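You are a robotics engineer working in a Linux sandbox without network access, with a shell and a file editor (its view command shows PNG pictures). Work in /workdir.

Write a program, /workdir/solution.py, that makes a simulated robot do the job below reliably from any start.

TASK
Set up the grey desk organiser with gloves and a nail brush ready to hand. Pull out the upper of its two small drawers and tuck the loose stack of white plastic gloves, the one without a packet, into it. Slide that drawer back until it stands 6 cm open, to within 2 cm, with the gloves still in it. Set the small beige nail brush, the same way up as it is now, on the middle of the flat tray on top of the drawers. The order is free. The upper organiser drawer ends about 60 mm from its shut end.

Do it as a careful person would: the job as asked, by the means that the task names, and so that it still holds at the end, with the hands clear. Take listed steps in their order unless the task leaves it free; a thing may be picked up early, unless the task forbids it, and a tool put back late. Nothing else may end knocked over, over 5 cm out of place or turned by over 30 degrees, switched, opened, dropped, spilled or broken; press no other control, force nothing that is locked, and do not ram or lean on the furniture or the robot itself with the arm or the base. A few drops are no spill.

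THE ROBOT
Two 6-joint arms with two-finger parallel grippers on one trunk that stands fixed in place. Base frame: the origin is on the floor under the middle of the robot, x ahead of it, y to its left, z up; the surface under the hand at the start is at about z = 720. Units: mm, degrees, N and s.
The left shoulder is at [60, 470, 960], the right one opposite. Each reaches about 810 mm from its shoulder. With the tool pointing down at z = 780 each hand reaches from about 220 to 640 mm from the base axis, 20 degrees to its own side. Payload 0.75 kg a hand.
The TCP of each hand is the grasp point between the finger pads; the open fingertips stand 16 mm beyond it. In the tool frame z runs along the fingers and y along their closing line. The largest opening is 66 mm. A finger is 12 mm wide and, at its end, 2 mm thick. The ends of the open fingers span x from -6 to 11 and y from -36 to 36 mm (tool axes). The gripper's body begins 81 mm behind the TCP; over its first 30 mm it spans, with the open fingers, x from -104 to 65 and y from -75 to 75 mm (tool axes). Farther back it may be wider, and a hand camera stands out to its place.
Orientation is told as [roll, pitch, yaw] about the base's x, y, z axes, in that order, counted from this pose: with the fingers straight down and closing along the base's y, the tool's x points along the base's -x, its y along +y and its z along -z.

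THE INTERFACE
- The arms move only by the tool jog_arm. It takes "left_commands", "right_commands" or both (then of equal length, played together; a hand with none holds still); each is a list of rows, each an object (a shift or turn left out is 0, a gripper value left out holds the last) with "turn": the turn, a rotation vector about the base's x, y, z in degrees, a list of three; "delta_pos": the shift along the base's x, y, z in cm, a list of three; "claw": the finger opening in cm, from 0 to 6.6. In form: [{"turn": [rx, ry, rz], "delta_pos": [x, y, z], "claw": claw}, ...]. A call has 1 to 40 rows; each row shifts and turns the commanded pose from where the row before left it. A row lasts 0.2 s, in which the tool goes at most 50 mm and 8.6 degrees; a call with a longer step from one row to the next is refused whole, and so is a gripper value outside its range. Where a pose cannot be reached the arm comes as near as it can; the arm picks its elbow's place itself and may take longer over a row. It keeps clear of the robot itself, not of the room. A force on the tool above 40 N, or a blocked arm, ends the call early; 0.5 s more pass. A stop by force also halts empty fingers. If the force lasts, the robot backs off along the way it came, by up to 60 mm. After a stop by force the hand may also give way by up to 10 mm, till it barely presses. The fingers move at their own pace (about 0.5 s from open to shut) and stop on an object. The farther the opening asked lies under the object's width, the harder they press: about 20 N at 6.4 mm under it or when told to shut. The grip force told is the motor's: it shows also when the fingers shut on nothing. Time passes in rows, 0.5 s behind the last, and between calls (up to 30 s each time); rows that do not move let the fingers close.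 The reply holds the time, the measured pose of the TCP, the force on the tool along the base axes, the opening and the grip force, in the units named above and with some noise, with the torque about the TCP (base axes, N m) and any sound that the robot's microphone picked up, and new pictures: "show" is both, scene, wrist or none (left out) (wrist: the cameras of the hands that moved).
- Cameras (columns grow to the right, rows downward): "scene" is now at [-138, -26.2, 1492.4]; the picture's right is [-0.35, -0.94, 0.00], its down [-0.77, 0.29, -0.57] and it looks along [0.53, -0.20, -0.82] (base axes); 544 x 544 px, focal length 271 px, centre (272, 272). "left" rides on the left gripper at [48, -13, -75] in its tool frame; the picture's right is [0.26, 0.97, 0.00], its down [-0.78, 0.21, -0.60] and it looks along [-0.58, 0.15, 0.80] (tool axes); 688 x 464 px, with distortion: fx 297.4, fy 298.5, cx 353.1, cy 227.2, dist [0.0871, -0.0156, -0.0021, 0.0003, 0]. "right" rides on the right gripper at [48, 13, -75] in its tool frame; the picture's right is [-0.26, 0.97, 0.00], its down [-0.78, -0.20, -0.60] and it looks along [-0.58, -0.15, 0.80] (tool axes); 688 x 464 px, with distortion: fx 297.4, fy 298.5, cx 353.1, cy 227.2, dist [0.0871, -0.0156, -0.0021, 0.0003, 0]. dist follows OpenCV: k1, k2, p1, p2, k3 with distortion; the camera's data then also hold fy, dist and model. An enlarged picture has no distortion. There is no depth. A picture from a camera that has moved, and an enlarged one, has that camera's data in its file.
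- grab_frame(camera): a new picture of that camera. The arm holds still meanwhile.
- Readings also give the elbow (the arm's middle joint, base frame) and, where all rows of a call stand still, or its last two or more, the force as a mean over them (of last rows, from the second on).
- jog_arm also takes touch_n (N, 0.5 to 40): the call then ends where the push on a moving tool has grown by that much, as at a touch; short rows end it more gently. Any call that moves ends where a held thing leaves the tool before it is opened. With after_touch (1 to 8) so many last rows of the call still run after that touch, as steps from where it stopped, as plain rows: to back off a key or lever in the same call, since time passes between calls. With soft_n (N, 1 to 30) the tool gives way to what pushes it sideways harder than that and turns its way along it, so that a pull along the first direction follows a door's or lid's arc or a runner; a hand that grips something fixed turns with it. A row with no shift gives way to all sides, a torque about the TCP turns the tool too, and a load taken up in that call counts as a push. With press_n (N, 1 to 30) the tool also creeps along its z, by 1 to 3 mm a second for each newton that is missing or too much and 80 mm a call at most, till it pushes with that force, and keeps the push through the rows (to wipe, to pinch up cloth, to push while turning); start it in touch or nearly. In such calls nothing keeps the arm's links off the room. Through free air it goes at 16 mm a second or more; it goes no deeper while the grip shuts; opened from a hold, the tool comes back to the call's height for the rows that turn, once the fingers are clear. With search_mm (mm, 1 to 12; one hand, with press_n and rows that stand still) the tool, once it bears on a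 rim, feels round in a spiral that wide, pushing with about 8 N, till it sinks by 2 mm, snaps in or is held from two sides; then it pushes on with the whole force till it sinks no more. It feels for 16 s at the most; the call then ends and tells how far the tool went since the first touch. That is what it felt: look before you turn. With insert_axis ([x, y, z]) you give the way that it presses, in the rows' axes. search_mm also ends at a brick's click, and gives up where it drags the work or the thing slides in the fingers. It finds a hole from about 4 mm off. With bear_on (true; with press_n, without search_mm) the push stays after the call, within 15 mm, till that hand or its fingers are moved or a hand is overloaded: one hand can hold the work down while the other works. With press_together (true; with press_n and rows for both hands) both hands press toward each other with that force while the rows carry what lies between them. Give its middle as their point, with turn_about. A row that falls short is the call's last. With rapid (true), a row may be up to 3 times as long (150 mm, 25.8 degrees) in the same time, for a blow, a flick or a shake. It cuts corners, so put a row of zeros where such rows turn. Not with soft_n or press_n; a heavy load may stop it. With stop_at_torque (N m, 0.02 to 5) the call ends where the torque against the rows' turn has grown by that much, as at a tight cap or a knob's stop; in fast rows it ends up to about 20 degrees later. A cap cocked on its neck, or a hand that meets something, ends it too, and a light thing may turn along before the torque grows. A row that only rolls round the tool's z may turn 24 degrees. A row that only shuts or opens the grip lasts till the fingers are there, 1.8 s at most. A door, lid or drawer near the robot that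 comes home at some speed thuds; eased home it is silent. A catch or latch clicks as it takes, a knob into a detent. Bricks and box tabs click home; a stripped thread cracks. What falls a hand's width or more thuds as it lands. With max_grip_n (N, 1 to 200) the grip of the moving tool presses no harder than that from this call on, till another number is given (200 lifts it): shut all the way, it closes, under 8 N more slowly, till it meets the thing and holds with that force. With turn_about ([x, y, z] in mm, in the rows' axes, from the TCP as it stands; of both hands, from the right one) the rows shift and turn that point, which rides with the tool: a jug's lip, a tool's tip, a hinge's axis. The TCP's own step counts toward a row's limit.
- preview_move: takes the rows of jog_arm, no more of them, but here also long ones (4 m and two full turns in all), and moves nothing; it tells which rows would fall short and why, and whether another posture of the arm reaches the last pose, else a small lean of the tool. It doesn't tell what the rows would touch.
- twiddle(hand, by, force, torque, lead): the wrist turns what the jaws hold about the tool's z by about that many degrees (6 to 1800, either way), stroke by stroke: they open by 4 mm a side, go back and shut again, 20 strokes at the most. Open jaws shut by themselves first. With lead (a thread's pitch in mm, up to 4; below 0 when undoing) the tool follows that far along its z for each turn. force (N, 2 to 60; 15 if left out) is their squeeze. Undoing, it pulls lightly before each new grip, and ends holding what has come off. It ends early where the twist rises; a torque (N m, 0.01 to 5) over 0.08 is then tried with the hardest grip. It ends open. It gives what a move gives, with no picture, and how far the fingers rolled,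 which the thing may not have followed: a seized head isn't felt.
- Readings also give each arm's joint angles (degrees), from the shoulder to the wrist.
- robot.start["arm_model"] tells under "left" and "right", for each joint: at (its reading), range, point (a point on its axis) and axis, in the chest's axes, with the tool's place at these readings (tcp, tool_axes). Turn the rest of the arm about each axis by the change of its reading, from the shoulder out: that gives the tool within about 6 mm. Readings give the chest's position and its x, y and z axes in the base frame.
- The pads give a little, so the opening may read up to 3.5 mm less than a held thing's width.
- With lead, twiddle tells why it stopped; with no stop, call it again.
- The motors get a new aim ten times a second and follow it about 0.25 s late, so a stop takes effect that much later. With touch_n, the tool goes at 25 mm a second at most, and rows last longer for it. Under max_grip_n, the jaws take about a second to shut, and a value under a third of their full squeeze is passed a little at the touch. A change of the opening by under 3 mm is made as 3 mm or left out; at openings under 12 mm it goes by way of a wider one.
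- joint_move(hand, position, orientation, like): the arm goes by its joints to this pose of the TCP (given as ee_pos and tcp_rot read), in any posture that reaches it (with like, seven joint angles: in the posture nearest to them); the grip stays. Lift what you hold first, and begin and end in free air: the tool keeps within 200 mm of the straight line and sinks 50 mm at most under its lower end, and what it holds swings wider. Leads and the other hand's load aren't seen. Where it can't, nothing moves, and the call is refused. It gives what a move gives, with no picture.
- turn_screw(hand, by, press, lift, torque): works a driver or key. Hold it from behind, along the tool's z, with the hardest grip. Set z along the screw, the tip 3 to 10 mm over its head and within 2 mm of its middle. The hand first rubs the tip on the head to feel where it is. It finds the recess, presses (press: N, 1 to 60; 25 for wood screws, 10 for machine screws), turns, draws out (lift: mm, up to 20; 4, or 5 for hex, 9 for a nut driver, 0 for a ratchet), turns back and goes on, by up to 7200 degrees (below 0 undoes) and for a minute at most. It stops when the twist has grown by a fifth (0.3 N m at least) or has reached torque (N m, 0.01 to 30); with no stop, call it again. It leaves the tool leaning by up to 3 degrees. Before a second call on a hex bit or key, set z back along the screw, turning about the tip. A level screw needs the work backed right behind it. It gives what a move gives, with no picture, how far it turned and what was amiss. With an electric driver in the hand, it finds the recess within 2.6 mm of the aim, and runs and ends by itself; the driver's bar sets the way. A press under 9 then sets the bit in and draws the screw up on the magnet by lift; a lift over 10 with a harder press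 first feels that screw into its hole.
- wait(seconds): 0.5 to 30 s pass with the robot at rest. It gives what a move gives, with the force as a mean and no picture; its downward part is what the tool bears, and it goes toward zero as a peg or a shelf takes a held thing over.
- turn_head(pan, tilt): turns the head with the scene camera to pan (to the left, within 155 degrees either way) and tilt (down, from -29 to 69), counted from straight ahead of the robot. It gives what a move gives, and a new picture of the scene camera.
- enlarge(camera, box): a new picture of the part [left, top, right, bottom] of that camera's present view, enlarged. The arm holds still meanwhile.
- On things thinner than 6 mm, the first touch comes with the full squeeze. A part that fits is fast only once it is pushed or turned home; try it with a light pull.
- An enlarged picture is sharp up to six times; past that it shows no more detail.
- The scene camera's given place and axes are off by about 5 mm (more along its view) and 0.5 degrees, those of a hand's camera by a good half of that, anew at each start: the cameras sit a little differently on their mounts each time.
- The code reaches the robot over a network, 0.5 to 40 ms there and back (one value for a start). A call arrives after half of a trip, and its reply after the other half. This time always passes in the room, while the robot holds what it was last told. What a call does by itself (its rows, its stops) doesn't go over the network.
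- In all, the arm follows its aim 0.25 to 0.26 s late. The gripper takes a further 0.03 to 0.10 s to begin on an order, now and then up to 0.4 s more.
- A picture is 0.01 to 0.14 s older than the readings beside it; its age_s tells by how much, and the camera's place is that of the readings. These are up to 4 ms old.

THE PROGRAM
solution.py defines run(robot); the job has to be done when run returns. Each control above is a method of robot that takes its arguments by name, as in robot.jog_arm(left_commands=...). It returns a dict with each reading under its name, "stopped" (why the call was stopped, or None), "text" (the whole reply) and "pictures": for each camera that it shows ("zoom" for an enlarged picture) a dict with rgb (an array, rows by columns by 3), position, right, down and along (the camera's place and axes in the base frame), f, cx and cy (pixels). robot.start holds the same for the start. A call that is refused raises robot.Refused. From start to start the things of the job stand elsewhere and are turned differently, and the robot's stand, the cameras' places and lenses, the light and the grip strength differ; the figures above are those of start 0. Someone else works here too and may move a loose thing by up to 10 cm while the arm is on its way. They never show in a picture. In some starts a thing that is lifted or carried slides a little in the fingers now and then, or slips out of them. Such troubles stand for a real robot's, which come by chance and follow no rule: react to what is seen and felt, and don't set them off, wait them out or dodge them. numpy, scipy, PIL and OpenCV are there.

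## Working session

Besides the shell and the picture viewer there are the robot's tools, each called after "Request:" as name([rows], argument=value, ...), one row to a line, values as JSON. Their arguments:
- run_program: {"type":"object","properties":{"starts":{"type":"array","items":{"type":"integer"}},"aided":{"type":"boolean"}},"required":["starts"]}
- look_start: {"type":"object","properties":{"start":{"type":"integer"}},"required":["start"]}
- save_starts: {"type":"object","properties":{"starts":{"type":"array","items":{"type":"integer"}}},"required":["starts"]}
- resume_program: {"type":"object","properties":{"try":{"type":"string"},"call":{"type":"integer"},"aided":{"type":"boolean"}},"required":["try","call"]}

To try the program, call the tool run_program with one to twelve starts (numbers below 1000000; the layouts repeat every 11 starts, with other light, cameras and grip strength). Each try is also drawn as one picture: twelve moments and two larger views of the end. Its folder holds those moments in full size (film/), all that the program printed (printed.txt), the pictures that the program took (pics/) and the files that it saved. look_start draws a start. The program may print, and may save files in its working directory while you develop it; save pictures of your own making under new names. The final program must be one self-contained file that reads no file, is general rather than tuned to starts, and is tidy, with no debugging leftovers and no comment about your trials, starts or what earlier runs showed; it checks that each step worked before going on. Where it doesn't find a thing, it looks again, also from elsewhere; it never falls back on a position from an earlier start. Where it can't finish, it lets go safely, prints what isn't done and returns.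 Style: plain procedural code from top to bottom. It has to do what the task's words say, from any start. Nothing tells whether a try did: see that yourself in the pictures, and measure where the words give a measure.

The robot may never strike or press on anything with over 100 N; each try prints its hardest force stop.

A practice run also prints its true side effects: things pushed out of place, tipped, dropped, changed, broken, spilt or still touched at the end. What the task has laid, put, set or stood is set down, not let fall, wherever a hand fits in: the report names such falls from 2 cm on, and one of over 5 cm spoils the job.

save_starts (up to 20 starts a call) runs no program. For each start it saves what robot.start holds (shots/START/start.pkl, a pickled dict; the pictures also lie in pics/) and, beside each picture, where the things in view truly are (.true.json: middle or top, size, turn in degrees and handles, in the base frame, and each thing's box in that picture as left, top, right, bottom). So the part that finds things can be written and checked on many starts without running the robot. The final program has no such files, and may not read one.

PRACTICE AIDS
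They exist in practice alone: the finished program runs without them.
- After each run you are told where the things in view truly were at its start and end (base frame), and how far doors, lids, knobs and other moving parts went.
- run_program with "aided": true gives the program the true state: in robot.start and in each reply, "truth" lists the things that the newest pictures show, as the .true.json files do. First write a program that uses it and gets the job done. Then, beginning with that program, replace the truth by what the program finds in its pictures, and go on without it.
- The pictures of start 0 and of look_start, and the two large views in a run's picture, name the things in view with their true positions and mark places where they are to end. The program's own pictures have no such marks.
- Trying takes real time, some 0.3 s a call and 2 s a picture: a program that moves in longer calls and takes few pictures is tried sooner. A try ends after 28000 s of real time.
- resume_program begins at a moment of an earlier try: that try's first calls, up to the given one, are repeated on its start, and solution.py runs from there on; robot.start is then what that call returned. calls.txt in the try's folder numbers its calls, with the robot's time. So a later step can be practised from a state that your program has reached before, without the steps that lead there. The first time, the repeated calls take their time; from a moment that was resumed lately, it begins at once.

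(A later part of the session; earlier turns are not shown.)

Request:
run_program(starts=[161,162,163,164,165,166,167,168,169,170,171], aided=false)

```text
start 161: the program ran to its end; ended at 304 s after 225 calls; force stops 0; side effects: none; picture: runs/043_start161/film.png
truly, at the start (base frame, mm): upper organiser drawer middle [651.0, 138.0, 789.0], slid to 0.0 (shut 0.0, open 145.0); loose stack of plastic gloves middle [329.0, -143.0, 723.0], its own corners [[272.0, -76.0, 722.0], [270.0, -209.0, 723.0], [409.0, -199.0, 723.0], [389.0, -68.0, 722.0]], 100% lying open; nail brush middle [581.0, 253.0, 737.0], turned 22.0 degrees; top tray of the organiser top [656.0, 138.0, 826.0], turned -90.0 degrees
truly, at the end (base frame, mm): upper organiser drawer middle [590.0, 138.0, 789.0], slid to 63.8 (shut 0.0, open 145.0); loose stack of plastic gloves middle [571.0, 143.0, 790.0], its own corners [[516.0, 99.0, 782.0], [516.0, 107.0, 785.0], [650.0, 123.0, 783.0], [633.0, 100.0, 782.0]], 75% lying open; upper drawer top [591.0, 138.0, 778.0], turned -90.0 degrees; nail brush middle [662.0, 139.0, 843.0], turned 1.0 degrees; top tray of the organiser top [659.0, 138.0, 826.0], turned -90.0 degrees
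truly, parts that move: upper organiser drawer slides from 0 (shut) to 145 (open) mm: 0 at the start, 0 to 143.4 on the way, 63.8 at the end; lower organiser drawer slides from 0 (shut) to 145 (open) mm: 0 at the start, 0 to 0 on the way, 0 at the end
Done.

start 162: the program ran to its end; ended at 257 s after 170 calls; force stops 0; side effects: none; picture: runs/043_start162/film.png
truly, at the start (base frame, mm): upper organiser drawer middle [545.0, -139.0, 789.0], slid to 0.0 (shut 0.0, open 145.0); loose stack of plastic gloves middle [279.0, -343.0, 723.0], its own corners [[222.0, -276.0, 722.0], [219.0, -409.0, 723.0], [359.0, -399.0, 723.0], [339.0, -268.0, 722.0]], 100% lying open; upper drawer top [546.0, -139.0, 778.0], turned -90.0 degrees; nail brush middle [275.0, -73.0, 737.0], turned -4.0 degrees; top tray of the organiser top [550.0, -139.0, 826.0], turned -90.0 degrees; desk organiser middle [550.0, -227.0, 776.0], turned -90.0 degrees; packet of large gloves middle [461.0, 342.0, 723.0], its own corners [[348.0, 249.0, 721.0], [463.0, 255.0, 720.0], [463.0, 430.0, 720.0], [349.0, 434.0, 726.0]], 75% lying open; lower organiser drawer middle [545.0, -139.0, 739.0], slid to 0.0 (shut 0.0, open 145.0)
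truly, at the end (base frame, mm): upper organiser drawer middle [489.0, -140.0, 789.0], slid to 58.1 (shut 0.0, open 145.0); loose stack of plastic gloves middle [478.0, -177.0, 791.0], its own corners [[525.0, -196.0, 739.0], [534.0, -183.0, 787.0], [406.0, -158.0, 798.0], [408.0, -194.0, 739.0]], 57% lying open; upper drawer top [490.0, -140.0, 778.0], turned -90.0 degrees; nail brush middle [554.0, -140.0, 843.0], turned 180.0 degrees; top tray of the organiser top [552.0, -140.0, 826.0], turned -90.0 degrees
truly, parts that move: upper organiser drawer slides from 0 (shut) to 145 (open) mm: 0 at the start, 0 to 141 on the way, 58.1 at the end; lower organiser drawer slides from 0 (shut) to 145 (open) mm: 0 at the start, 0 to 0.5 on the way, 0.4 at the end
Setback: no arm can reach the drawer
Setback: no arm can reach the drawer
Setback: no arm can reach the drawer
Setback: no arm can reach the drawer
Setback: no arm can reach the drawer
Not done: a part of the gloves hangs out of the drawer.

start 163: the program ran to its end; ended at 269 s after 186 calls; force stops 0; side effects: none; picture: runs/043_start163/film.png
truly, at the start (base frame, mm): upper organiser drawer middle [545.0, 44.0, 789.0], slid to 0.0 (shut 0.0, open 145.0); loose stack of plastic gloves middle [279.0, -293.0, 723.0], its own corners [[222.0, -226.0, 722.0], [219.0, -359.0, 723.0], [359.0, -349.0, 723.0], [339.0, -218.0, 722.0]], 100% lying open; nail brush middle [269.0, 247.0, 737.0], turned 175.0 degrees; top tray of the organiser top [550.0, 44.0, 826.0], turned -90.0 degrees; desk organiser middle [550.0, -44.0, 776.0], turned -90.0 degrees; lower organiser drawer middle [545.0, 44.0, 739.0], slid to 0.0 (shut 0.0, open 145.0); packet of large gloves middle [461.0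, 392.0, 723.0], its own corners [[348.0, 299.0, 721.0], [463.0, 305.0, 720.0], [463.0, 480.0, 720.0], [349.0, 484.0, 726.0]], 75% lying open
truly, at the end (base frame, mm): upper organiser drawer middle [482.0, 34.0, 789.0], slid to 60.5 (shut 0.0, open 145.0); loose stack of plastic gloves middle [472.0, -3.0, 792.0], its own corners [[525.0, -23.0, 740.0], [532.0, 1.0, 785.0], [400.0, 12.0, 801.0], [408.0, -26.0, 737.0]], 60% lying open; upper drawer top [483.0, 34.0, 778.0], turned -86.0 degrees; nail brush middle [548.0, 39.0, 843.0], turned -9.0 degrees; top tray of the organiser top [547.0, 39.0, 826.0], turned -86.0 degrees
truly, parts that move: upper organiser drawer slides from 0 (shut) to 145 (open) mm: 0 at the start, 0 to 142.6 on the way, 60.5 at the end; lower organiser drawer slides from 0 (shut) to 145 (open) mm: 0 at the start, 0 to 0.1 on the way, 0.1 at the end
Setback: no arm can reach the drawer
Setback: no arm can reach the drawer
Setback: no arm can reach the drawer
Setback: no arm can reach the drawer
Setback: no arm can reach the drawer
Not done: a part of the gloves hangs out of the drawer.

start 164: the program ran to its end; ended at 222 s after 158 calls; force stops 0; side effects: none; picture: runs/043_start164/film.png
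truly, at the start (base frame, mm): upper organiser drawer middle [545.0, -17.0, 789.0], slid to 0.0 (shut 0.0, open 145.0); loose stack of plastic gloves middle [279.0, -343.0, 723.0], its own corners [[222.0, -276.0, 722.0], [220.0, -409.0, 723.0], [359.0, -399.0, 723.0], [339.0, -268.0, 722.0]], 100% lying open; nail brush middle [240.0, 20.0, 737.0], turned 154.0 degrees; top tray of the organiser top [550.0, -17.0, 826.0], turned -90.0 degrees; desk organiser middle [550.0, -105.0, 776.0], turned -90.0 degrees; lower organiser drawer middle [545.0, -17.0, 739.0], slid to 0.0 (shut 0.0, open 145.0); packet of large gloves middle [461.0, 342.0, 723.0], its own corners [[347.0, 250.0, 721.0], [463.0, 255.0, 720.0], [463.0, 430.0, 720.0], [349.0, 434.0, 726.0]], 75% lying open
truly, at the end (base frame, mm): upper organiser drawer middle [485.0, -19.0, 789.0], slid to 61.2 (shut 0.0, open 145.0); loose stack of plastic gloves middle [476.0, -21.0, 790.0], its own corners [[512.0, -2.0, 782.0], [524.0, 12.0, 790.0], [408.0, -44.0, 782.0], [401.0, 19.0, 784.0]], 78% lying open; upper drawer top [486.0, -19.0, 778.0], turned -89.0 degrees; nail brush middle [550.0, -17.0, 843.0], turned 13.0 degrees; top tray of the organiser top [551.0, -18.0, 826.0], turned -89.0 degrees
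truly, parts that move: upper organiser drawer slides from 0 (shut) to 145 (open) mm: 0 at the start, 0 to 143.7 on the way, 61.2 at the end; lower organiser drawer slides from 0 (shut) to 145 (open) mm: 0 at the start, 0 to 0.7 on the way, 0.7 at the end
Done.

start 165: the program ran to its end; ended at 318 s after 214 calls; force stops 0; side effects: none; picture: runs/043_start165/film.png
truly, at the start (base frame, mm): upper organiser drawer middle [545.0, -163.0, 789.0], slid to 0.0 (shut 0.0, open 145.0); loose stack of plastic gloves middle [279.0, -293.0, 723.0], its own corners [[222.0, -226.0, 722.0], [220.0, -359.0, 723.0], [359.0, -349.0, 723.0], [339.0, -218.0, 722.0]], 100% lying open; nail brush middle [415.0, 83.0, 737.0], turned 172.0 degrees; top tray of the organiser top [550.0, -163.0, 826.0], turned -90.0 degrees; lower organiser drawer middle [545.0, -163.0, 739.0], slid to 0.0 (shut 0.0, open 145.0); desk organiser middle [550.0, -251.0, 776.0], turned -90.0 degrees
truly, at the end (base frame, mm): upper organiser drawer middle [482.0, -164.0, 789.0], slid to 61.9 (shut 0.0, open 145.0); loose stack of plastic gloves middle [463.0, -154.0, 789.0], its own corners [[410.0, -196.0, 782.0], [403.0, -188.0, 785.0], [541.0, -169.0, 784.0], [527.0, -199.0, 782.0]], 75% lying open; upper drawer top [483.0, -164.0, 778.0], turned -90.0 degrees; nail brush middle [555.0, -163.0, 843.0], turned 1.0 degrees; top tray of the organiser top [549.0, -163.0, 826.0], turned -90.0 degrees
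truly, parts that move: upper organiser drawer slides from 0 (shut) to 145 (open) mm: 0 at the start, 0 to 142.4 on the way, 61.9 at the end; lower organiser drawer slides from 0 (shut) to 145 (open) mm: 0 at the start, 0 to 0.1 on the way, 0.1 at the end
Done.

start 166: the program ran to its end; ended at 331 s after 245 calls; force stops 0; side effects: none; picture: runs/043_start166/film.png
truly, at the start (base frame, mm): upper organiser drawer middle [642.0, 138.0, 789.0], slid to 0.0 (shut 0.0, open 145.0); loose stack of plastic gloves middle [329.0, -143.0, 723.0], its own corners [[272.0, -76.0, 722.0], [270.0, -209.0, 723.0], [409.0, -199.0, 723.0], [389.0, -68.0, 722.0]], 100% lying open; nail brush middle [365.0, 195.0, 737.0], turned -160.0 degrees; top tray of the organiser top [647.0, 138.0, 826.0], turned -90.0 degrees
truly, at the end (base frame, mm): upper organiser drawer middle [578.0, 138.0, 789.0], slid to 65.4 (shut 0.0, open 145.0); loose stack of plastic gloves middle [557.0, 140.0, 789.0], its own corners [[520.0, 173.0, 781.0], [499.0, 94.0, 783.0], [637.0, 103.0, 782.0], [625.0, 170.0, 782.0]], 85% lying open; upper drawer top [579.0, 138.0, 778.0], turned -90.0 degrees; nail brush middle [652.0, 136.0, 843.0], turned -13.0 degrees; top tray of the organiser top [648.0, 137.0, 826.0], turned -90.0 degrees
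truly, parts that move: upper organiser drawer slides from 0 (shut) to 145 (open) mm: 0 at the start, 0 to 142.3 on the way, 65.4 at the end; lower organiser drawer slides from 0 (shut) to 145 (open) mm: 0 at the start, 0 to 0.3 on the way, 0.3 at the end
Done.

start 167: the program ran to its end; ended at 224 s after 159 calls; force stops 0; side effects: none; picture: runs/043_start167/film.png
truly, at the start (base frame, mm): upper organiser drawer middle [595.0, -122.0, 789.0], slid to 0.0 (shut 0.0, open 145.0); loose stack of plastic gloves middle [329.0, -293.0, 723.0], its own corners [[272.0, -226.0, 722.0], [269.0, -359.0, 723.0], [409.0, -349.0, 723.0], [389.0, -218.0, 722.0]], 100% lying open; nail brush middle [327.0, -42.0, 737.0], turned 59.0 degrees; top tray of the organiser top [600.0, -122.0, 826.0], turned -90.0 degrees; lower organiser drawer middle [595.0, -122.0, 739.0], slid to 0.0 (shut 0.0, open 145.0); desk organiser middle [600.0, -210.0, 776.0], turned -90.0 degrees
truly, at the end (base frame, mm): upper organiser drawer middle [539.0, -122.0, 789.0], slid to 57.5 (shut 0.0, open 145.0); loose stack of plastic gloves middle [526.0, -131.0, 791.0], its own corners [[580.0, -88.0, 782.0], [580.0, -89.0, 787.0], [455.0, -129.0, 781.0], [464.0, -94.0, 782.0]], 70% lying open; upper drawer top [540.0, -122.0, 778.0], turned -90.0 degrees; nail brush middle [601.0, -122.0, 843.0], turned -1.0 degrees; top tray of the organiser top [601.0, -122.0, 826.0], turned -90.0 degrees
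truly, parts that move: upper organiser drawer slides from 0 (shut) to 145 (open) mm: 0 at the start, 0 to 145 on the way, 57.5 at the end; lower organiser drawer slides from 0 (shut) to 145 (open) mm: 0 at the start, 0 to 0.3 on the way, 0.3 at the end
Done.

start 168: the program ran to its end; ended at 247 s after 173 calls; force stops 0; side effects: none; picture: runs/043_start168/film.png
truly, at the start (base frame, mm): upper organiser drawer middle [545.0, -15.0, 789.0], slid to 0.0 (shut 0.0, open 145.0); loose stack of plastic gloves middle [279.0, -393.0, 723.0], its own corners [[222.0, -326.0, 722.0], [220.0, -459.0, 723.0], [359.0, -449.0, 723.0], [339.0, -318.0, 722.0]], 100% lying open; nail brush middle [245.0, 206.0, 737.0], turned -19.0 degrees; top tray of the organiser top [550.0, -15.0, 826.0], turned -90.0 degrees; lower organiser drawer middle [545.0, -15.0, 739.0], slid to 0.0 (shut 0.0, open 145.0); desk organiser middle [550.0, -103.0, 776.0], turned -90.0 degrees; packet of large gloves middle [461.0, 292.0, 723.0], its own corners [[347.0, 200.0, 721.0], [463.0, 205.0, 720.0], [463.0, 380.0, 720.0], [349.0, 384.0, 726.0]], 75% lying open
truly, at the end (base frame, mm): upper organiser drawer middle [485.0, -16.0, 789.0], slid to 61.7 (shut 0.0, open 145.0); loose stack of plastic gloves middle [471.0, -22.0, 790.0], its own corners [[519.0, 29.0, 785.0], [528.0, 11.0, 787.0], [401.0, -16.0, 786.0], [404.0, 15.0, 782.0]], 78% lying open; upper drawer top [486.0, -16.0, 778.0], turned -90.0 degrees; nail brush middle [553.0, -16.0, 843.0], turned 155.0 degrees; top tray of the organiser top [552.0, -16.0, 826.0], turned -90.0 degrees
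truly, parts that move: upper organiser drawer slides from 0 (shut) to 145 (open) mm: 0 at the start, 0 to 141.8 on the way, 61.7 at the end; lower organiser drawer slides from 0 (shut) to 145 (open) mm: 0 at the start, 0 to 0.4 on the way, 0.4 at the end
Done.

start 169: the program ran to its end; ended at 220 s after 154 calls; force stops 0; side effects: none; picture: runs/043_start169/film.png
truly, at the start (base frame, mm): upper organiser drawer middle [545.0, -211.0, 789.0], slid to 0.0 (shut 0.0, open 145.0); loose stack of plastic gloves middle [279.0, -393.0, 723.0], its own corners [[222.0, -326.0, 722.0], [219.0, -459.0, 723.0], [359.0, -449.0, 723.0], [339.0, -318.0, 722.0]], 100% lying open; nail brush middle [474.0, -49.0, 737.0], turned 95.0 degrees; top tray of the organiser top [550.0, -211.0, 826.0], turned -90.0 degrees; lower organiser drawer middle [545.0, -211.0, 739.0], slid to 0.0 (shut 0.0, open 145.0); desk organiser middle [550.0, -299.0, 776.0], turned -90.0 degrees
truly, at the end (base frame, mm): upper organiser drawer middle [490.0, -211.0, 789.0], slid to 56.0 (shut 0.0, open 145.0); loose stack of plastic gloves middle [475.0, -218.0, 790.0], its own corners [[496.0, -223.0, 781.0], [533.0, -190.0, 795.0], [406.0, -224.0, 787.0], [431.0, -197.0, 782.0]], 69% lying open; upper drawer top [491.0, -211.0, 778.0], turned -90.0 degrees; nail brush middle [554.0, -211.0, 843.0], turned 0.0 degrees; top tray of the organiser top [551.0, -211.0, 826.0], turned -90.0 degrees
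truly, parts that move: upper organiser drawer slides from 0 (shut) to 145 (open) mm: 0 at the start, 0 to 139.9 on the way, 56 at the end; lower organiser drawer slides from 0 (shut) to 145 (open) mm: 0 at the start, 0 to 0.1 on the way, 0.1 at the end
Done.

start 170: the program ran to its end; ended at 218 s after 158 calls; force stops 0; side effects: none; picture: runs/043_start170/film.png
truly, at the start (base frame, mm): upper organiser drawer middle [595.0, -189.0, 789.0], slid to 0.0 (shut 0.0, open 145.0); loose stack of plastic gloves middle [329.0, -393.0, 723.0], its own corners [[272.0, -326.0, 722.0], [270.0, -459.0, 723.0], [409.0, -449.0, 723.0], [389.0, -318.0, 722.0]], 100% lying open; nail brush middle [456.0, 75.0, 737.0], turned -81.0 degrees; top tray of the organiser top [600.0, -189.0, 826.0], turned -90.0 degrees; desk organiser middle [600.0, -277.0, 776.0], turned -90.0 degrees; lower organiser drawer middle [595.0, -189.0, 739.0], slid to 0.0 (shut 0.0, open 145.0)
truly, at the end (base frame, mm): upper organiser drawer middle [538.0, -189.0, 789.0], slid to 58.1 (shut 0.0, open 145.0); loose stack of plastic gloves middle [528.0, -196.0, 790.0], its own corners [[589.0, -145.0, 782.0], [580.0, -167.0, 786.0], [455.0, -203.0, 782.0], [473.0, -145.0, 789.0]], 82% lying open; upper drawer top [539.0, -189.0, 778.0], turned -90.0 degrees; nail brush middle [605.0, -189.0, 843.0], turned -178.0 degrees; top tray of the organiser top [602.0, -190.0, 826.0], turned -90.0 degrees
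truly, parts that move: upper organiser drawer slides from 0 (shut) to 145 (open) mm: 0 at the start, 0 to 141.1 on the way, 58.1 at the end; lower organiser drawer slides from 0 (shut) to 145 (open) mm: 0 at the start, 0 to 0.1 on the way, 0 at the end
Done.

start 171: the program ran to its end; ended at 253 s after 176 calls; force stops 0; side effects: none; picture: runs/043_start171/film.png
truly, at the start (base frame, mm): upper organiser drawer middle [578.0, -525.0, 789.0], slid to 0.0 (shut 0.0, open 145.0); loose stack of plastic gloves middle [132.0, -475.0, 723.0], its own corners [[139.0, -388.0, 722.0], [43.0, -479.0, 723.0], [149.0, -571.0, 723.0], [227.0, -465.0, 722.0]], 100% lying open; nail brush middle [426.0, -303.0, 737.0], turned 138.0 degrees; top tray of the organiser top [582.0, -528.0, 826.0], turned -135.0 degrees
truly, at the end (base frame, mm): upper organiser drawer middle [531.0, -478.0, 789.0], slid to 65.0 (shut 0.0, open 145.0); loose stack of plastic gloves middle [528.0, -457.0, 791.0], its own corners [[533.0, -416.0, 793.0], [462.0, -429.0, 801.0], [544.0, -529.0, 782.0], [597.0, -495.0, 796.0]], 69% lying open; upper drawer top [532.0, -478.0, 778.0], turned -135.0 degrees; nail brush middle [581.0, -525.0, 843.0], turned 135.0 degrees; top tray of the organiser top [581.0, -527.0, 826.0], turned -135.0 degrees
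truly, parts that move: upper organiser drawer slides from 0 (shut) to 145 (open) mm: 0 at the start, 0 to 145 on the way, 65 at the end; lower organiser drawer slides from 0 (shut) to 145 (open) mm: 0 at the start, 0 to 0.5 on the way, 0.5 at the end
Done.
```

```bash
cd /workdir && ls runs/043_start162 runs/043_start162/film runs/043_start162/pics | head -100; cat src/g_drawer.py; cat dev/core.py; cat dev/stub.py
```

```text
runs/043_start162:
calls.txt
film
film.png
pics
printed.txt
solution.py

runs/043_start162/film:
00_0s.png
01_25s.png
02_42s.png
03_66s.png
04_78s.png
05_101s.png
06_119s.png
07_152s.png
08_182s.png
09_209s.png
10_225s.png
11_257s.png

runs/043_start162/pics:
000_left.json
000_left.png
000_right.json
000_right.png
000_scene.json
000_scene.png
004_scene.json
004_scene.png
005_zoom.json
005_zoom.png
006_zoom.json
006_zoom.png
008_zoom.json
008_zoom.png
013_right.json
013_right.png
016_right.json
016_right.png
020_right.json
020_right.png
024_right.json
024_right.png
030_right.json
030_right.png
035_right.json
035_right.png
038_right.json
038_right.png
044_right.json
044_right.png
049_zoom.json
049_zoom.png
051_right.json
051_right.png
070_scene.json
070_scene.png
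071_zoom.json
071_zoom.png
072_zoom.json
072_zoom.png
073_zoom.json
073_zoom.png
085_right.json
085_right.png
105_scene.json
105_scene.png
106_zoom.json
106_zoom.png
107_zoom.json
107_zoom.png
108_zoom.json
108_zoom.png
114_zoom.json
114_zoom.png
123_scene.json
123_scene.png
124_zoom.json
124_zoom.png
125_zoom.json
125_zoom.png
126_zoom.json
126_zoom.png
132_right.json
132_right.png
135_right.json
135_right.png
153_zoom.json
153_zoom.png
161_scene.json
161_scene.png
162_zoom.json
162_zoom.png
163_zoom.json
163_zoom.png
164_scene.json
164_scene.png
165_zoom.json


# ---------------------------------------------------------------- moving the drawer

WIDE_OPEN, GOAL_OPENING, FIRST_PULL = 141., 60., 50.


def tip_at(box, u, v, w, R, touching=True):
    """The pose with the fingertips at a place in the organiser's frame, and the axes R in that frame."""
    return at(box, u, v, w) - box["axes"] @ R @ FINGERTIP, box["axes"] @ R, touching


def lip_poses(box, opening, R, deeper):
    """In front of the drawer's lip, on it, pulled out, and clear of it again."""
    u = -opening - 5 * abs(R[0, 0]) + deeper
    return [tip_at(box, u + back, 0, LIP_HEIGHT, R) for back in (-50, 0, -FIRST_PULL, -FIRST_PULL - 22)]


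def plan_lip(arms, world):
    room, choices = work_room(world), []
    for arm in arms.values():
        for heading in range(-40, 41, 10):
            for lean in (76, 82, 88):
                for roll in (90, -90):
                    R = tool_axes(heading, lean, roll)
                    poses = lip_poses(world["box"], world["opening"], R, 0)
                    cost, q = plan(arm, room, [raised(poses[0], 45)] + poses, 16)
                    askance = abs(bearing(R @ arm["lens_axes"][:, 2]))
                    choices.append((cost + (heading / 25) ** 2 + ((88 - lean) / 7) ** 2 + (askance / 35) ** 2 + unfamiliar(arm), arm, q, R))
    return cheapest(choices, "pinch the drawer's lip")


def pull_by_lip(arms, world):
    """Pinch the thin lip at the drawer's top and draw it out far enough for the fingers to get in behind its front."""
    cost, arm, q, R = prepared(arms, world, lambda: plan_lip(arms, world))
    debug("lip plan", cost, arm["hand"], R[:, 2])
    poses = lip_poses(world["box"], world["opening"], R, 0)
    grip(arm, OPEN)
    travel(arm, world, q)
    reach(arm, *poses[0][:2], within=3)
    box = organiser_from_hand(arm, world)
    grip(arm, 16)
    poses = lip_poses(box, world["opening"], R, world["missed_lips"])
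    world["missed_lips"] += 1
    arm["way_out"] = (16, *poses[0][:2])
    reach(arm, poses[1][0] - 16 * box["axes"][:, 0], poses[1][1], 10, within=1)
    glide(arm, poses[1][0] - 2 * box["axes"][:, 0], poses[1][1], 3)
    grip(arm, 7)
    glide(arm, poses[1][0] + box["axes"][:, 0], poses[1][1], 1)
    grip(arm, 0)
    debug_truth(arm, "lip")
    if arm["width"] < .7:
        raise Setback("the fingers missed the drawer's lip")
    arm["way_out"] = (16, *poses[3][:2])
    glide(arm, *poses[2][:2], 5)
    debug_truth(arm, "pulled")
    leave(arm, world)
    world["opening"] += FIRST_PULL
    glide(arm, *raised(poses[3], 50)[:2])


def unfamiliar(arm):
    return 0. if arm["sightings"] else 1.


def slide_poses(box, opening, goal, R):
    """Shut fingers over the drawer's front, beside it, at the goal and clear again: inside to pull, outside to push."""
    way = np.sign(opening - goal)
    edges = np.array([(x + t * dx, s * (2 + t * 11), -29 * t) for t in np.linspace(0, 1, 15) for x, dx in ((-5, -6), (5, 6)) for s in (1, -1)]) @ R.T
    stand_off = (way * edges[edges[:, 2] < 13, 0]).max() + (LIP_DEPTH if way > 0 else 2)
    start, end = -opening - way * (stand_off + 12), -goal - way * stand_off
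    return [tip_at(box, u, 0, w, R) for u, w in ((start, 150), (start, 88), (end, 88), (end - way * 6, 88), (end - way * 6, 150))]


def plan_stroke(arms, world, poses_for):
    room, choices = work_room(world), []
    for arm in arms.values():
        for lean in (0, 12, 24):
            for heading in range(-90, 91, 30) if lean else [0]:
                for roll in range(0, 360, 45):
                    poses = poses_for(tool_axes(heading, lean, roll))
                    cost, q = plan(arm, room, poses, 0)
                    choices.append((cost + (lean / 18) ** 2 + unfamiliar(arm), arm, q, poses))
    return cheapest(choices, "reach the drawer")


def stroke(arms, world, poses_for):
    """Dip the shut fingers at the drawer, draw them along and lift them, through the five poses for some tool axes."""
    cost, arm, q, (over, beside, end, clear, above) = prepared(arms, world, lambda: plan_stroke(arms, world, poses_for))
    debug("stroke plan", cost, arm["hand"], over[1][:, 2], over[1][:, 0])
    grip(arm, 0)
    travel(arm, world, q)
    reach(arm, *over[:2], within=3)
    check_organiser(arms, arm, world)
    arm["way_out"] = (0, *over[:2])
    reach(arm, *beside[:2], 10, within=2, tries=2)
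    arm["way_out"] = (0, *above[:2])
    glide(arm, *end[:2], 5)
    debug_truth(arm, "slid")
    glide(arm, *clear[:2], 5)
    leave(arm, world)


def move_drawer(arms, world, goal):
    """The next step in bringing the drawer to this opening."""
    box, opening = world["box"], world["opening"]
    if opening < 32:
        pull_by_lip(arms, world)
    else:
        world["opening"] = max(opening, goal)
        stroke(arms, world, lambda R: slide_poses(box, opening, goal, R))
import glob
for _f in sorted(glob.glob('/workdir/src/[a-y]_*.py')): exec(compile(open(_f).read(),_f,'exec'))
import pickle,contextlib,time
np.set_printoptions(suppress=True,linewidth=200,precision=1)
def truth(r): return {t['name']:t for t in r['truth']}
def box_truth(r):
    T=truth(r); u=T['upper organiser drawer']; A=rot_z(bearing(-np.array(u['axis'])))
    return dict(origin=np.r_[(np.array(T['top tray of the organiser']['top'])-A@[92,0,0])[:2],720.],axes=A)
def draw_fit(view,fit,opening,name,g=.6):
    im=(255*(view['rgb'][...,::-1]/255.)**g).astype(np.uint8).copy(); im[view['hidden'],0]=110
    if 'R' in fit:
        P,_,c=visible_edges(view,fit['R'],fit['C'],organiser_model(opening),4)
        for p,k in zip(project(view['K'],fit['R'],fit['C'],P),c): cv2.circle(im,tuple(int(v) for v in np.round(p*8)),5,(0,255,0) if k else (255,128,0),-1,cv2.LINE_AA,3)
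    cv2.imwrite(name,im)
def st(arm,tag='',r=None):
    p,R=true_pose(arm); print(tag,arm['hand'][0],'tip',p+R@FINGERTIP,'z',np.round(R[:,2]*100),'q',arm['q'].round(0),'F',arm['force'],'w',arm['width'],(r['stopped'] or '',r.get('sound',''),r['time']) if r else '')
def save_state(arms,box,name): pickle.dump(({h:{k:v for k,v in a.items() if k!='robot'} for h,a in arms.items()},box),open(name,'wb'))
def load_state(robot,name):
    arms,box=pickle.load(open(name,'rb'))
    for a in arms.values(): a['robot']=robot
    return arms,box
def zoom_at(robot,cam,P,half,name=None):
    px=pixels_of(cam,P); b=[int(px[0]-half),int(px[1]-half),int(px[0]+half),int(px[1]+half)]
    r=robot.enlarge(camera='scene',box=b)
    if name: cv2.imwrite(name,r['pictures']['zoom']['rgb'][...,::-1])
    return r
def post(arm,p,R,sign=1):
    return [q for q in inverse(arm['hand'],np.array(p,float)-arm['shift'],R) if q[4]*sign>0][0]-arm['offsets']
def sight(arm,box,op,deg,mm,name):
    v=hand_view(arm)
    if arm['width']>60:
        C,ql=lens_place_by_fingers(v,arm['hand'],arm['width']); print('lens',C-nominal_lens_place(arm['hand']),round(ql,2))
        if ql>.5: arm['lens_places'].append(C)
    place_camera(v,arm); fit=fit_organiser(v,box,op,deg,mm); draw_fit(v,fit,op,name)
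    print('fit',round(fit['score'],2),box['axes']@fit['C']+box['origin']-v['C'],to_vector(box['axes']@fit['R']@v['R'].T))
    return v,fit
def tr(r):
    T=truth(r); print('   truth',{k[:14]:(t.get('centre'),t.get('now',t.get('yaw'))) for k,t in T.items() if k in('upper organiser drawer','desk organiser','nail brush','loose stack of plastic gloves')})
def shot(robot,cam,P,half,name):
    r=zoom_at(robot,cam,P,half,name)
    if "truth" in r: tr(r); tg(r)
def wshot(arm,name):
    r=arm['robot'].grab_frame(camera=arm['hand']); cv2.imwrite(name,r['pictures'][arm['hand']]['rgb'][...,::-1])
    if "truth" in r: tr(r); tg(r)
def tg(r):
    T=truth(r).get('loose stack of plastic gloves')
    if T: print('   gloves',{k:v for k,v in T.items() if k not in('name','box','corners')})

CNT=[0]
def fmt(x):
    if isinstance(x,dict): return '{'+' '.join(k+':'+fmt(v) for k,v in x.items() if k!='outline')+'}'
    if isinstance(x,(tuple,list)): return '('+' '.join(fmt(v) for v in x)+')'
    if isinstance(x,np.ndarray): return np.array2string(x.ravel(),precision=2 if x.size==0 or np.abs(x).max()<=1.01 else 1,separator=',').replace(' ','')
    if isinstance(x,(float,np.floating)): return '%.2f'%x
    return str(x)
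def debug(*a): print(*[fmt(x) for x in a])
def debug_fit(view,fit,world,box):
    CNT[0]+=1; draw_fit(view,fit,world['opening'],'fit%02d.png'%CNT[0])
    debug('fit',CNT[0],fit['score'],*((box['axes']@fit['C']+box['origin']-view['C'],to_vector(box['axes']@fit['R']@view['R'].T)) if 'R' in fit else ()))
def short_truth(r):
    if 'truth' not in r: return ''
    T=truth(r); o=[]
    for k,keys in (('desk organiser',('centre','yaw')),('upper organiser drawer',('now',)),('nail brush',('centre','yaw','tilt')),('loose stack of plastic gloves',('centre','top_z','own_corners'))):
        if k in T: o.append(k[:5]+fmt([np.array(T[k][j],float).round().astype(int) if isinstance(T[k].get(j),list) else T[k].get(j) for j in keys]))
    return ' '.join(o)
def debug_truth(arm,tag):
    p,R=true_pose(arm); debug(tag,'tip',p+R@FINGERTIP,'w',arm['width'],'F',arm['force'],'q',arm['q'].round())
    if 'truth' in arm['robot'].start: print('    T',short_truth(arm['robot'].grab_frame(camera=arm['hand'])))
def debug_world(robot,world):
    b=world['box']; g=world['gloves']
    debug('WORLD',b['origin'],bearing(b['axes'][:,0]),'op',world['opening'],'brush',world['brush'] and (in_box(b,world['brush']['place']),world['brush']['yaw'],world['brush']['roll'],world['brush']['fit']),'gloves',g and (g['place'],g['area'],g['fold']),world['tucked'])
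    r=robot.wait(seconds=.5); print('    t',r['time'],short_truth(r))

def debug_picture(im):
    CNT[0]+=1; cv2.imwrite('dbg%02d.png'%CNT[0],np.clip(im,0,255).astype(np.uint8))

def debug_sheet(*a): pass
def debug_specks(*a): pass
def debug_roll(*a): pass
import sys; sys.path.insert(0,'/workdir/dev')
import core, contextlib, traceback
def run(robot):
    with open('out.txt','w',buffering=1) as f, contextlib.redirect_stdout(f):
        try: core.run(robot)
        except Exception: traceback.print_exc(file=f)
```

View /workdir/runs/043_start162/film.png

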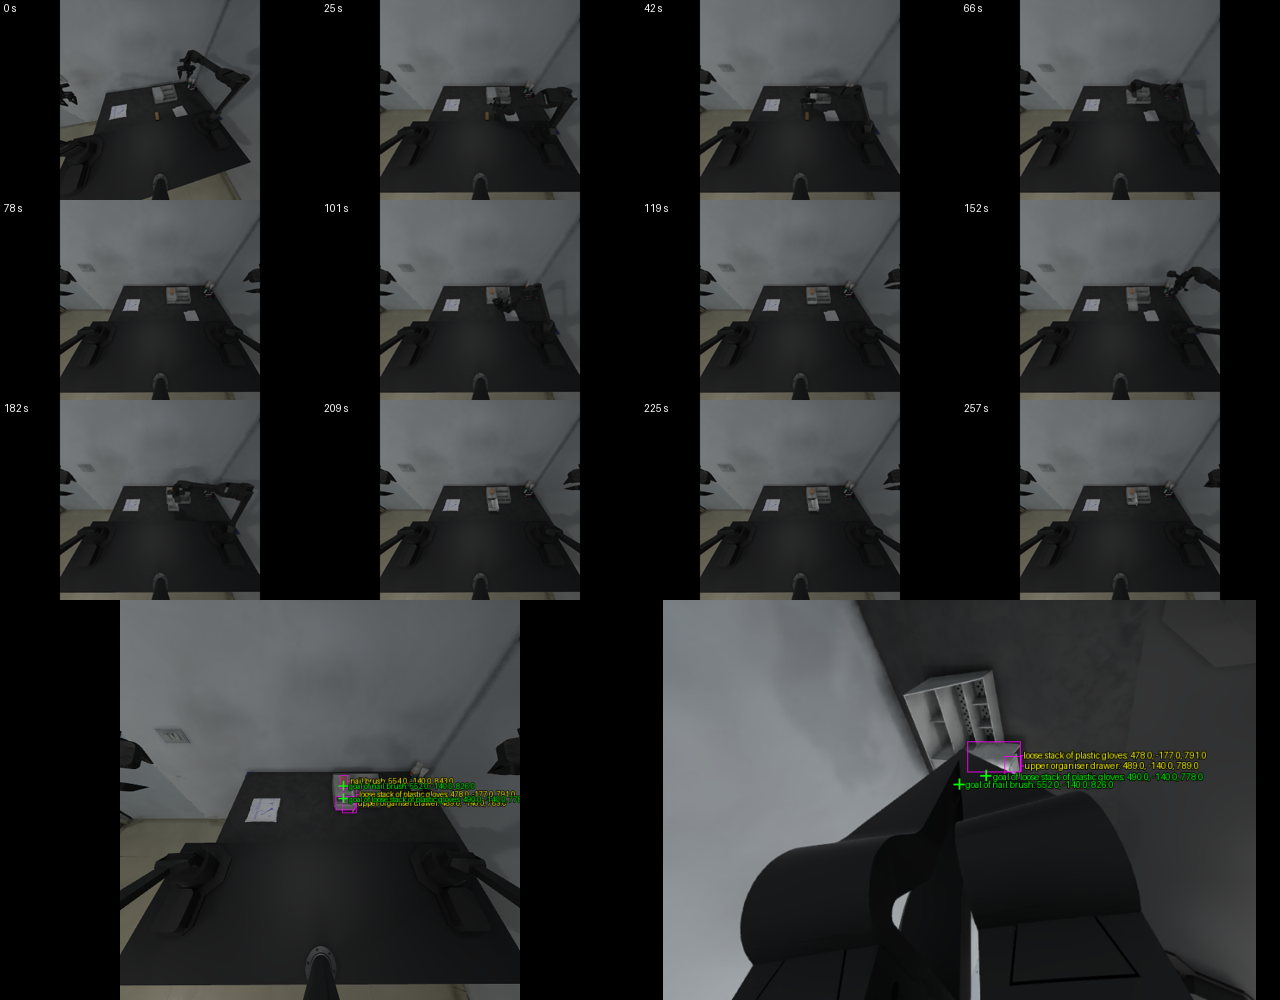

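```bash
cd /workdir && cat dev/mont.py; ls runs/043_start162/pics/*.png | tail -22 | xargs -n1 basename | tr '\n' ' '; echo; ls runs/043_start163/pics/*.png | tail -26 | xargs -n1 basename | tr '\n' ' '; echo; sed -n 125,170p runs/043_start162/calls.txt | cut -c1-150
```

```text
import sys,cv2,numpy as np
# usage: mont.py out cols gamma scale files...
out=sys.argv[1];cols=int(sys.argv[2]);g=float(sys.argv[3]);sc=float(sys.argv[4]);fs=sys.argv[5:]
ims=[]
for f in fs:
    im=cv2.imread(f); im=(255*(im/255.)**g).astype(np.uint8)
    im=cv2.resize(im,None,fx=sc,fy=sc,interpolation=cv2.INTER_AREA if sc<1 else cv2.INTER_CUBIC)
    p=f.split('/'); cv2.putText(im,(p[-3]+' ' if len(p)>2 else '')+p[-1][:-4],(3,14),0,0.45,(0,255,255),1); ims.append(im)
H=max(i.shape[0] for i in ims);W=max(i.shape[1] for i in ims)
rows=(len(ims)+cols-1)//cols
M=np.zeros((rows*H,cols*W,3),np.uint8)
for k,i in enumerate(ims): M[k//cols*H:k//cols*H+i.shape[0],k%cols*W:k%cols*W+i.shape[1]]=i
cv2.imwrite(out,M)
161_scene.png 162_zoom.png 163_zoom.png 164_scene.png 165_zoom.png 166_zoom.png 167_scene.png 168_zoom.png 169_zoom.png 170_scene.png 171_zoom.png 172_zoom.png 173_scene.png 174_zoom.png 175_zoom.png 176_scene.png 177_zoom.png 178_zoom.png 186_zoom.png 195_scene.png 196_zoom.png 197_zoom.png 
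149_right.png 154_right.png 157_right.png 173_zoom.png 181_scene.png 182_zoom.png 183_zoom.png 184_scene.png 185_zoom.png 186_zoom.png 187_scene.png 188_zoom.png 189_zoom.png 190_scene.png 191_zoom.png 192_zoom.png 193_scene.png 194_zoom.png 195_zoom.png 196_scene.png 197_zoom.png 198_zoom.png 203_zoom.png 212_scene.png 213_zoom.png 214_zoom.png 
125 175.6 s jog_arm
126 182.4 s jog_arm
127 183.1 s jog_arm
128 183.8 s jog_arm
129 183.8 s enlarge
130 187.4 s jog_arm
131 188.4 s jog_arm
132 190.3 s jog_arm
133 193.3 s jog_arm
134 195.0 s joint_move
135 196.6 s joint_move
136 197.6 s turn_head
137 197.7 s enlarge
138 200.7 s enlarge
139 203.2 s turn_head
140 203.2 s enlarge
141 206.3 s enlarge
142 208.6 s turn_head
143 208.7 s enlarge
144 211.6 s enlarge
145 214.0 s turn_head
146 214.1 s enlarge
147 217.0 s enlarge
148 219.5 s turn_head
149 219.5 s enlarge
150 222.4 s enlarge
151 224.8 s turn_head
152 224.8 s enlarge
153 227.4 s enlarge
154 230.0 s jog_arm
155 232.1 s joint_move
156 233.4 s joint_move
157 234.7 s joint_move
158 236.1 s joint_move
159 236.8 s jog_arm
160 236.8 s enlarge
161 238.8 s jog_arm
162 243.2 s jog_arm
163 244.1 s jog_arm
164 245.0 s jog_arm
165 247.0 s jog_arm
166 248.6 s joint_move
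167 250.2 s joint_move
168 251.2 s turn_head
169 251.2 s enlarge
170 257.0 s enlarge
```

```bash
cd /workdir && A=runs/043_start162/pics; B=runs/043_start163/pics; python dev/mont.py /tmp/m.png 3 0.7 0.62 $A/126_zoom.png $A/153_zoom.png $A/162_zoom.png $A/132_right.png $A/135_right.png $A/196_zoom.png $B/154_right.png $B/173_zoom.png $B/182_zoom.png; python -c "
import cv2;print(cv2.imread('/tmp/m.png').shape)"
```

```text
(1011, 1281, 3)
```

View /tmp/m.png

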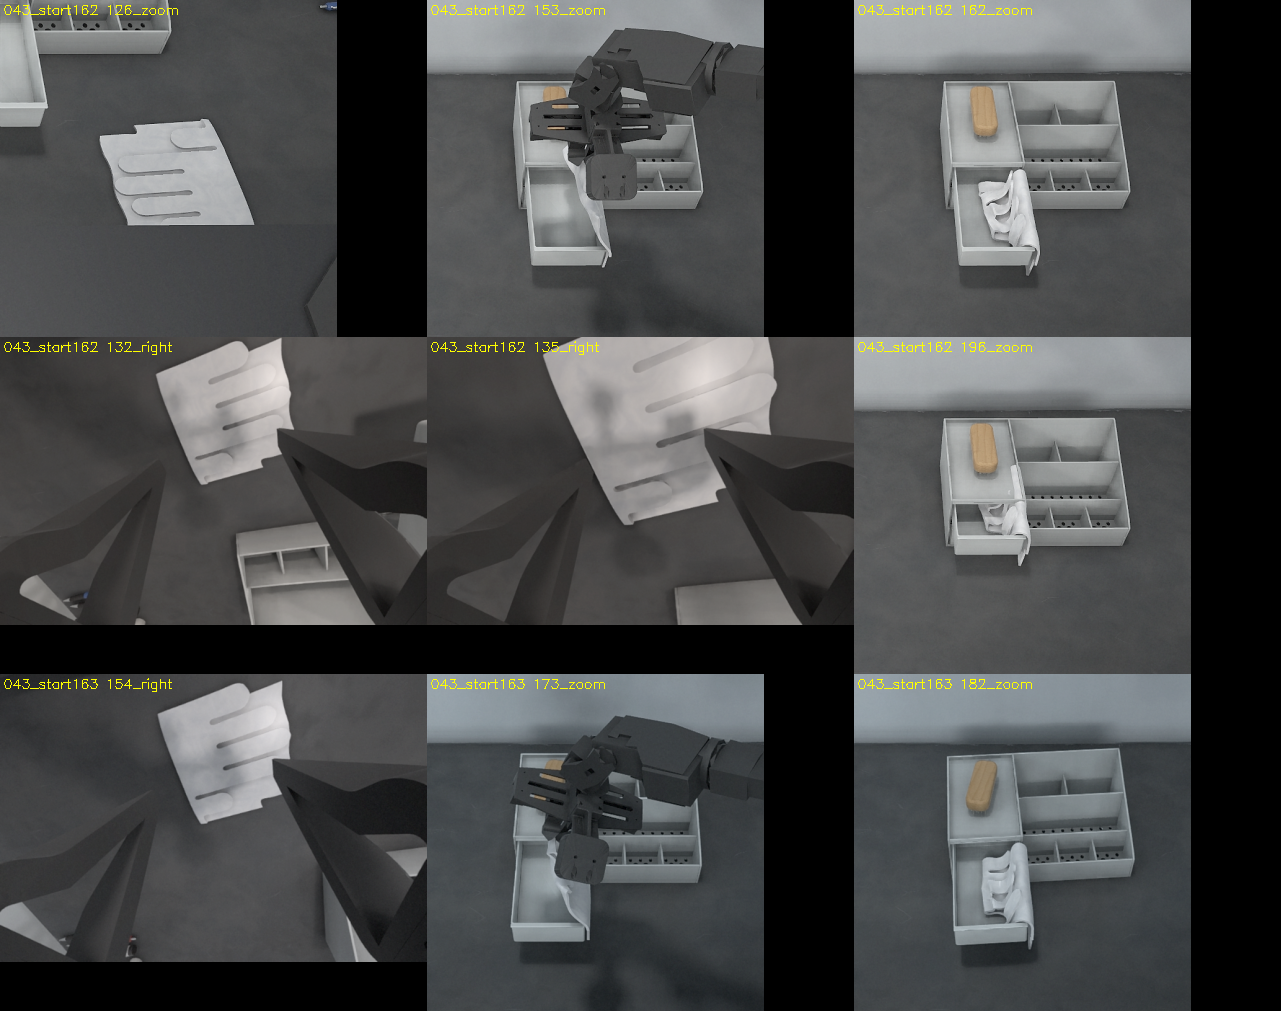

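```bash
cd /workdir && cp solution.py dev/built_043.py && cp dev/stub.py solution.py && cat dev/res.py && sed -n 1,400p src/c_find.py | grep -n "def \|^[A-Z_, ]* = " && grep -h -A1 "^pinched\|^over" runs/03[4-9]*/out.txt | cut -c1-260 | tail -60
```

```text
"""res.py dir... : the notable lines of each run (aided) """
import sys,re
for d in sys.argv[1:]:
    L=open(d+'/out.txt').read().splitlines(); tops=[]; F=[]
    for i,l in enumerate(L):
        if l.startswith('WORLD') and l.endswith('True'):
            m=re.search(r'loose\(\[.*?\] (\d+)',L[i+1]); tops.append(m and m.group(1))
        if l.startswith('closing'): F.append(round(float(l.split()[2])))
    print('==',d.split('/')[-1],L[-1][:100],'tops',*tops,'closing F',*F)
    for l in L:
        if l.startswith('Setback') or 'Error' in l: print('   ',l[:110])
3:def new_box(x, y, yaw):
7:def camera_in(box, view):
11:def placement_scores(view, edges, placements, sigma):
15:    R = turns.transpose(0, 2, 1) @ view["R"]
16:    C = (view["C"] - np.c_[placements[:, :2], np.full(len(turns), TABLE)])[:, None] @ turns
20:def organiser_guesses(view, opening):
40:def on_drawer(points):
44:def settle_organiser(view, box, opening):
59:def drawer_opening(view, R, C):
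69:    def shading(opening):
72:    def edges(opening, sigma):
84:def organiser_mask(view, box, opening, margin):
93:def fill_in_front(mask, view, corners):
102:def plate_mask(view, margin=15):
111:BRUSH_SIZE, BRUSH_WOOD = np.array([95., 36., 34.]), 19.
114:def tints(view):
123:def wood_patches(view):
130:def brush_outline():
139:def fit_brush(view, wood, pose_of, starts, scale):
149:    def silhouette(x):
153:    def residual(x, start):
164:def brush_frame(spot, yaw, roll):
170:def bristle_evidence(view, wood, place, axes):
185:def see_brush(view, level):
206:def table_grey(view, usable):
214:def toward_fold(view, usable, middle):
231:def white_sheets(view, usable, table, threshold):
261:def see_gloves(view, covered):
--
pinched tip [282.9,-443.6,725.6] w 8.20 F [-2.9,1.8,18.2] q [2.,19.,145.,19.,23.,-157.]
    T desk ([519,-592,776] -135.00) upper(142.70) nail ([582,-532,843] 135.00 0) loose([278,-423,728] 755.00 [274,-355,722,205,-421,738,310,-498,728,355,-422,734])
--
over tip [473.4,-415.6,912.8] w 8.10 F [-14.4,-1.5,-0.8] q [5.,17.,93.,9.,75.,-133.]
    T desk ([519,-592,776] -135.00) upper(142.70) nail ([582,-532,843] 135.00 0) loose([466,-400,898] 940.00 [440,-367,846,398,-384,897,499,-467,888,527,-418,857])
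--
pinched tip [210.7,-450.5,726.3] w 3.70 F [-3.2,0.4,11.7] q [0.,26.,142.,-0.,40.,1.]
    T desk ([520,-590,776] -135.00) upper(0.00) nail ([477,-247,737] 139.00 180) loose([138,-460,724] 736.00 [168,-382,722,52,-446,722,139,-555,722,226,-466,731])
--
pinched tip [286.5,-367.7,725.6] w 7.80 F [-1.4,2.1,15.7] q [15.,20.,142.,19.,25.,-152.]
    T desk ([519,-592,776] -135.00) upper(145.00) nail ([477,-247,737] 139.00 180) loose([286,-374,728] 749.00 [268,-309,722,218,-380,743,329,-445,727,361,-361,728])
--
over tip [474.5,-391.9,911.] w 7.80 F [-15.5,-1.8,-2.] q [5.,18.,92.,9.,76.,-132.]
    T desk ([519,-592,776] -135.00) upper(145.00) nail ([477,-247,737] 139.00 180) loose([472,-404,897] 933.00 [448,-365,849,407,-383,904,496,-475,882,532,-409,853])
--
pinched tip [214.7,-464.9,727.3] w 3.10 F [-5.8,0.5,8.] q [-7.,26.,141.,6.,40.,3.]
    T desk ([520,-590,776] -135.00) upper(0.00) nail ([584,-525,843] 135.00 0) loose([143,-444,724] 733.00 [188,-372,722,61,-411,722,122,-537,722,220,-473,733])
--
pinched tip [284.9,-367.3,726.2] w 5.30 F [-2.1,-0.4,14.2] q [16.,20.,142.,24.,23.,-146.]
    T desk ([519,-592,776] -135.00) upper(142.50) nail ([583,-526,843] 136.00 0) loose([290,-360,727] 745.00 [297,-280,722,214,-355,737,313,-441,724,372,-357,735])
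--
over tip [475.5,-400.7,911.3] w 5.30 F [-15.2,-3.,-2.8] q [5.,18.,92.,9.,75.,-133.]
    T desk ([519,-592,776] -135.00) upper(142.50) nail ([583,-526,843] 136.00 0) loose([471,-404,888] 931.00 [446,-366,824,408,-376,900,499,-473,885,526,-422,831])
--
pinched tip [214.4,-482.8,726.2] w 3.10 F [-2.4,0.4,13.6] q [-1.,26.,142.,-1.,40.,0.]
    T desk ([520,-590,776] -135.00) upper(0.00) nail ([585,-530,843] 136.00 0) loose([137,-469,724] 736.00 [159,-387,722,50,-462,722,146,-563,722,216,-472,734])
--
pinched tip [283.9,-413.,725.3] w 7.20 F [-4.2,-0.2,13.3] q [10.,20.,143.,18.,25.,-155.]
    T desk ([519,-592,776] -135.00) upper(140.00) nail ([584,-532,843] 136.00 0) loose([280,-391,729] 754.00 [262,-327,722,210,-396,745,327,-460,729,342,-369,736])
--
over tip [477.4,-416.1,913.4] w 7.00 F [-14.2,-1.3,-2.3] q [4.,18.,92.,9.,76.,-132.]
    T desk ([519,-592,776] -135.00) upper(140.00) nail ([584,-532,843] 136.00 0) loose([471,-403,900] 941.00 [447,-370,847,404,-384,900,503,-475,895,517,-391,859])
--
pinched tip [211.6,-464.1,726.8] w 2.50 F [0.4,2.2,12.7] q [-7.,26.,142.,6.,39.,3.]
    T desk ([520,-590,776] -135.00) upper(0.00) nail ([581,-527,843] 135.00 0) loose([141,-451,724] 737.00 [178,-376,722,56,-429,722,133,-546,722,221,-473,731])
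--
pinched tip [281.5,-361.5,725.6] w 7.90 F [-0.7,-1.4,18.5] q [17.,20.,143.,27.,22.,-144.]
    T desk ([519,-591,776] -135.00) upper(145.00) nail ([580,-527,843] 136.00 0) loose([287,-358,730] 758.00 [318,-298,722,209,-351,725,314,-431,722,352,-346,724])
--
over tip [472.4,-401.,912.1] w 7.90 F [-14.5,-2.2,-2.3] q [5.,18.,93.,9.,76.,-133.]
    T desk ([519,-591,776] -135.00) upper(145.00) nail ([580,-527,843] 136.00 0) loose([472,-399,900] 938.00 [461,-360,840,407,-375,893,514,-455,885,526,-387,855])
--
pinched tip [218.9,-476.7,725.8] w 2.70 F [-3.8,2.1,14.] q [-0.,27.,141.,-0.,40.,0.]
    T desk ([520,-590,776] -135.00) upper(0.00) nail ([580,-525,843] 135.00 0) loose([139,-468,724] 741.00 [160,-387,722,51,-464,722,151,-561,722,226,-468,731])
--
pinched tip [285.8,-419.,725.3] w 7.80 F [-0.9,0.8,14.1] q [9.,20.,143.,16.,25.,-157.]
    T desk ([517,-589,776] -134.00) upper(145.00) nail ([577,-523,843] 136.00 0) loose([277,-398,730] 765.00 [260,-335,722,206,-414,741,331,-452,738,334,-359,728])
--
over tip [473.3,-411.7,912.] w 7.70 F [-15.3,-2.4,-2.5] q [5.,17.,94.,9.,75.,-133.]
    T desk ([517,-589,776] -134.00) upper(145.00) nail ([577,-523,843] 136.00 0) loose([465,-396,899] 938.00 [439,-363,848,396,-380,903,502,-460,884,524,-382,862])
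--
pinched tip [214.2,-469.8,726.1] w 2.80 F [-3.4,0.7,13.1] q [-0.,26.,142.,-0.,40.,-0.]
    T desk ([520,-590,776] -135.00) upper(0.00) nail ([584,-531,843] 135.00 0) loose([139,-471,724] 740.00 [158,-390,722,52,-470,722,155,-563,722,225,-469,732])
--
pinched tip [283.4,-419.5,725.] w 7.80 F [-1.7,-1.6,18.9] q [6.,20.,144.,17.,24.,-158.]
    T desk ([520,-592,776] -135.00) upper(141.00) nail ([585,-534,843] 135.00 0) loose([282,-407,728] 750.00 [286,-334,722,205,-427,725,333,-462,722,358,-394,746])
--
over tip [481.,-410.7,911.5] w 7.60 F [-15.2,-2.4,-2.1] q [4.,18.,92.,9.,76.,-133.]
    T desk ([520,-592,776] -135.00) upper(141.00) nail ([585,-534,843] 135.00 0) loose([474,-408,894] 935.00 [454,-380,829,406,-388,893,520,-456,885,535,-430,846])
```

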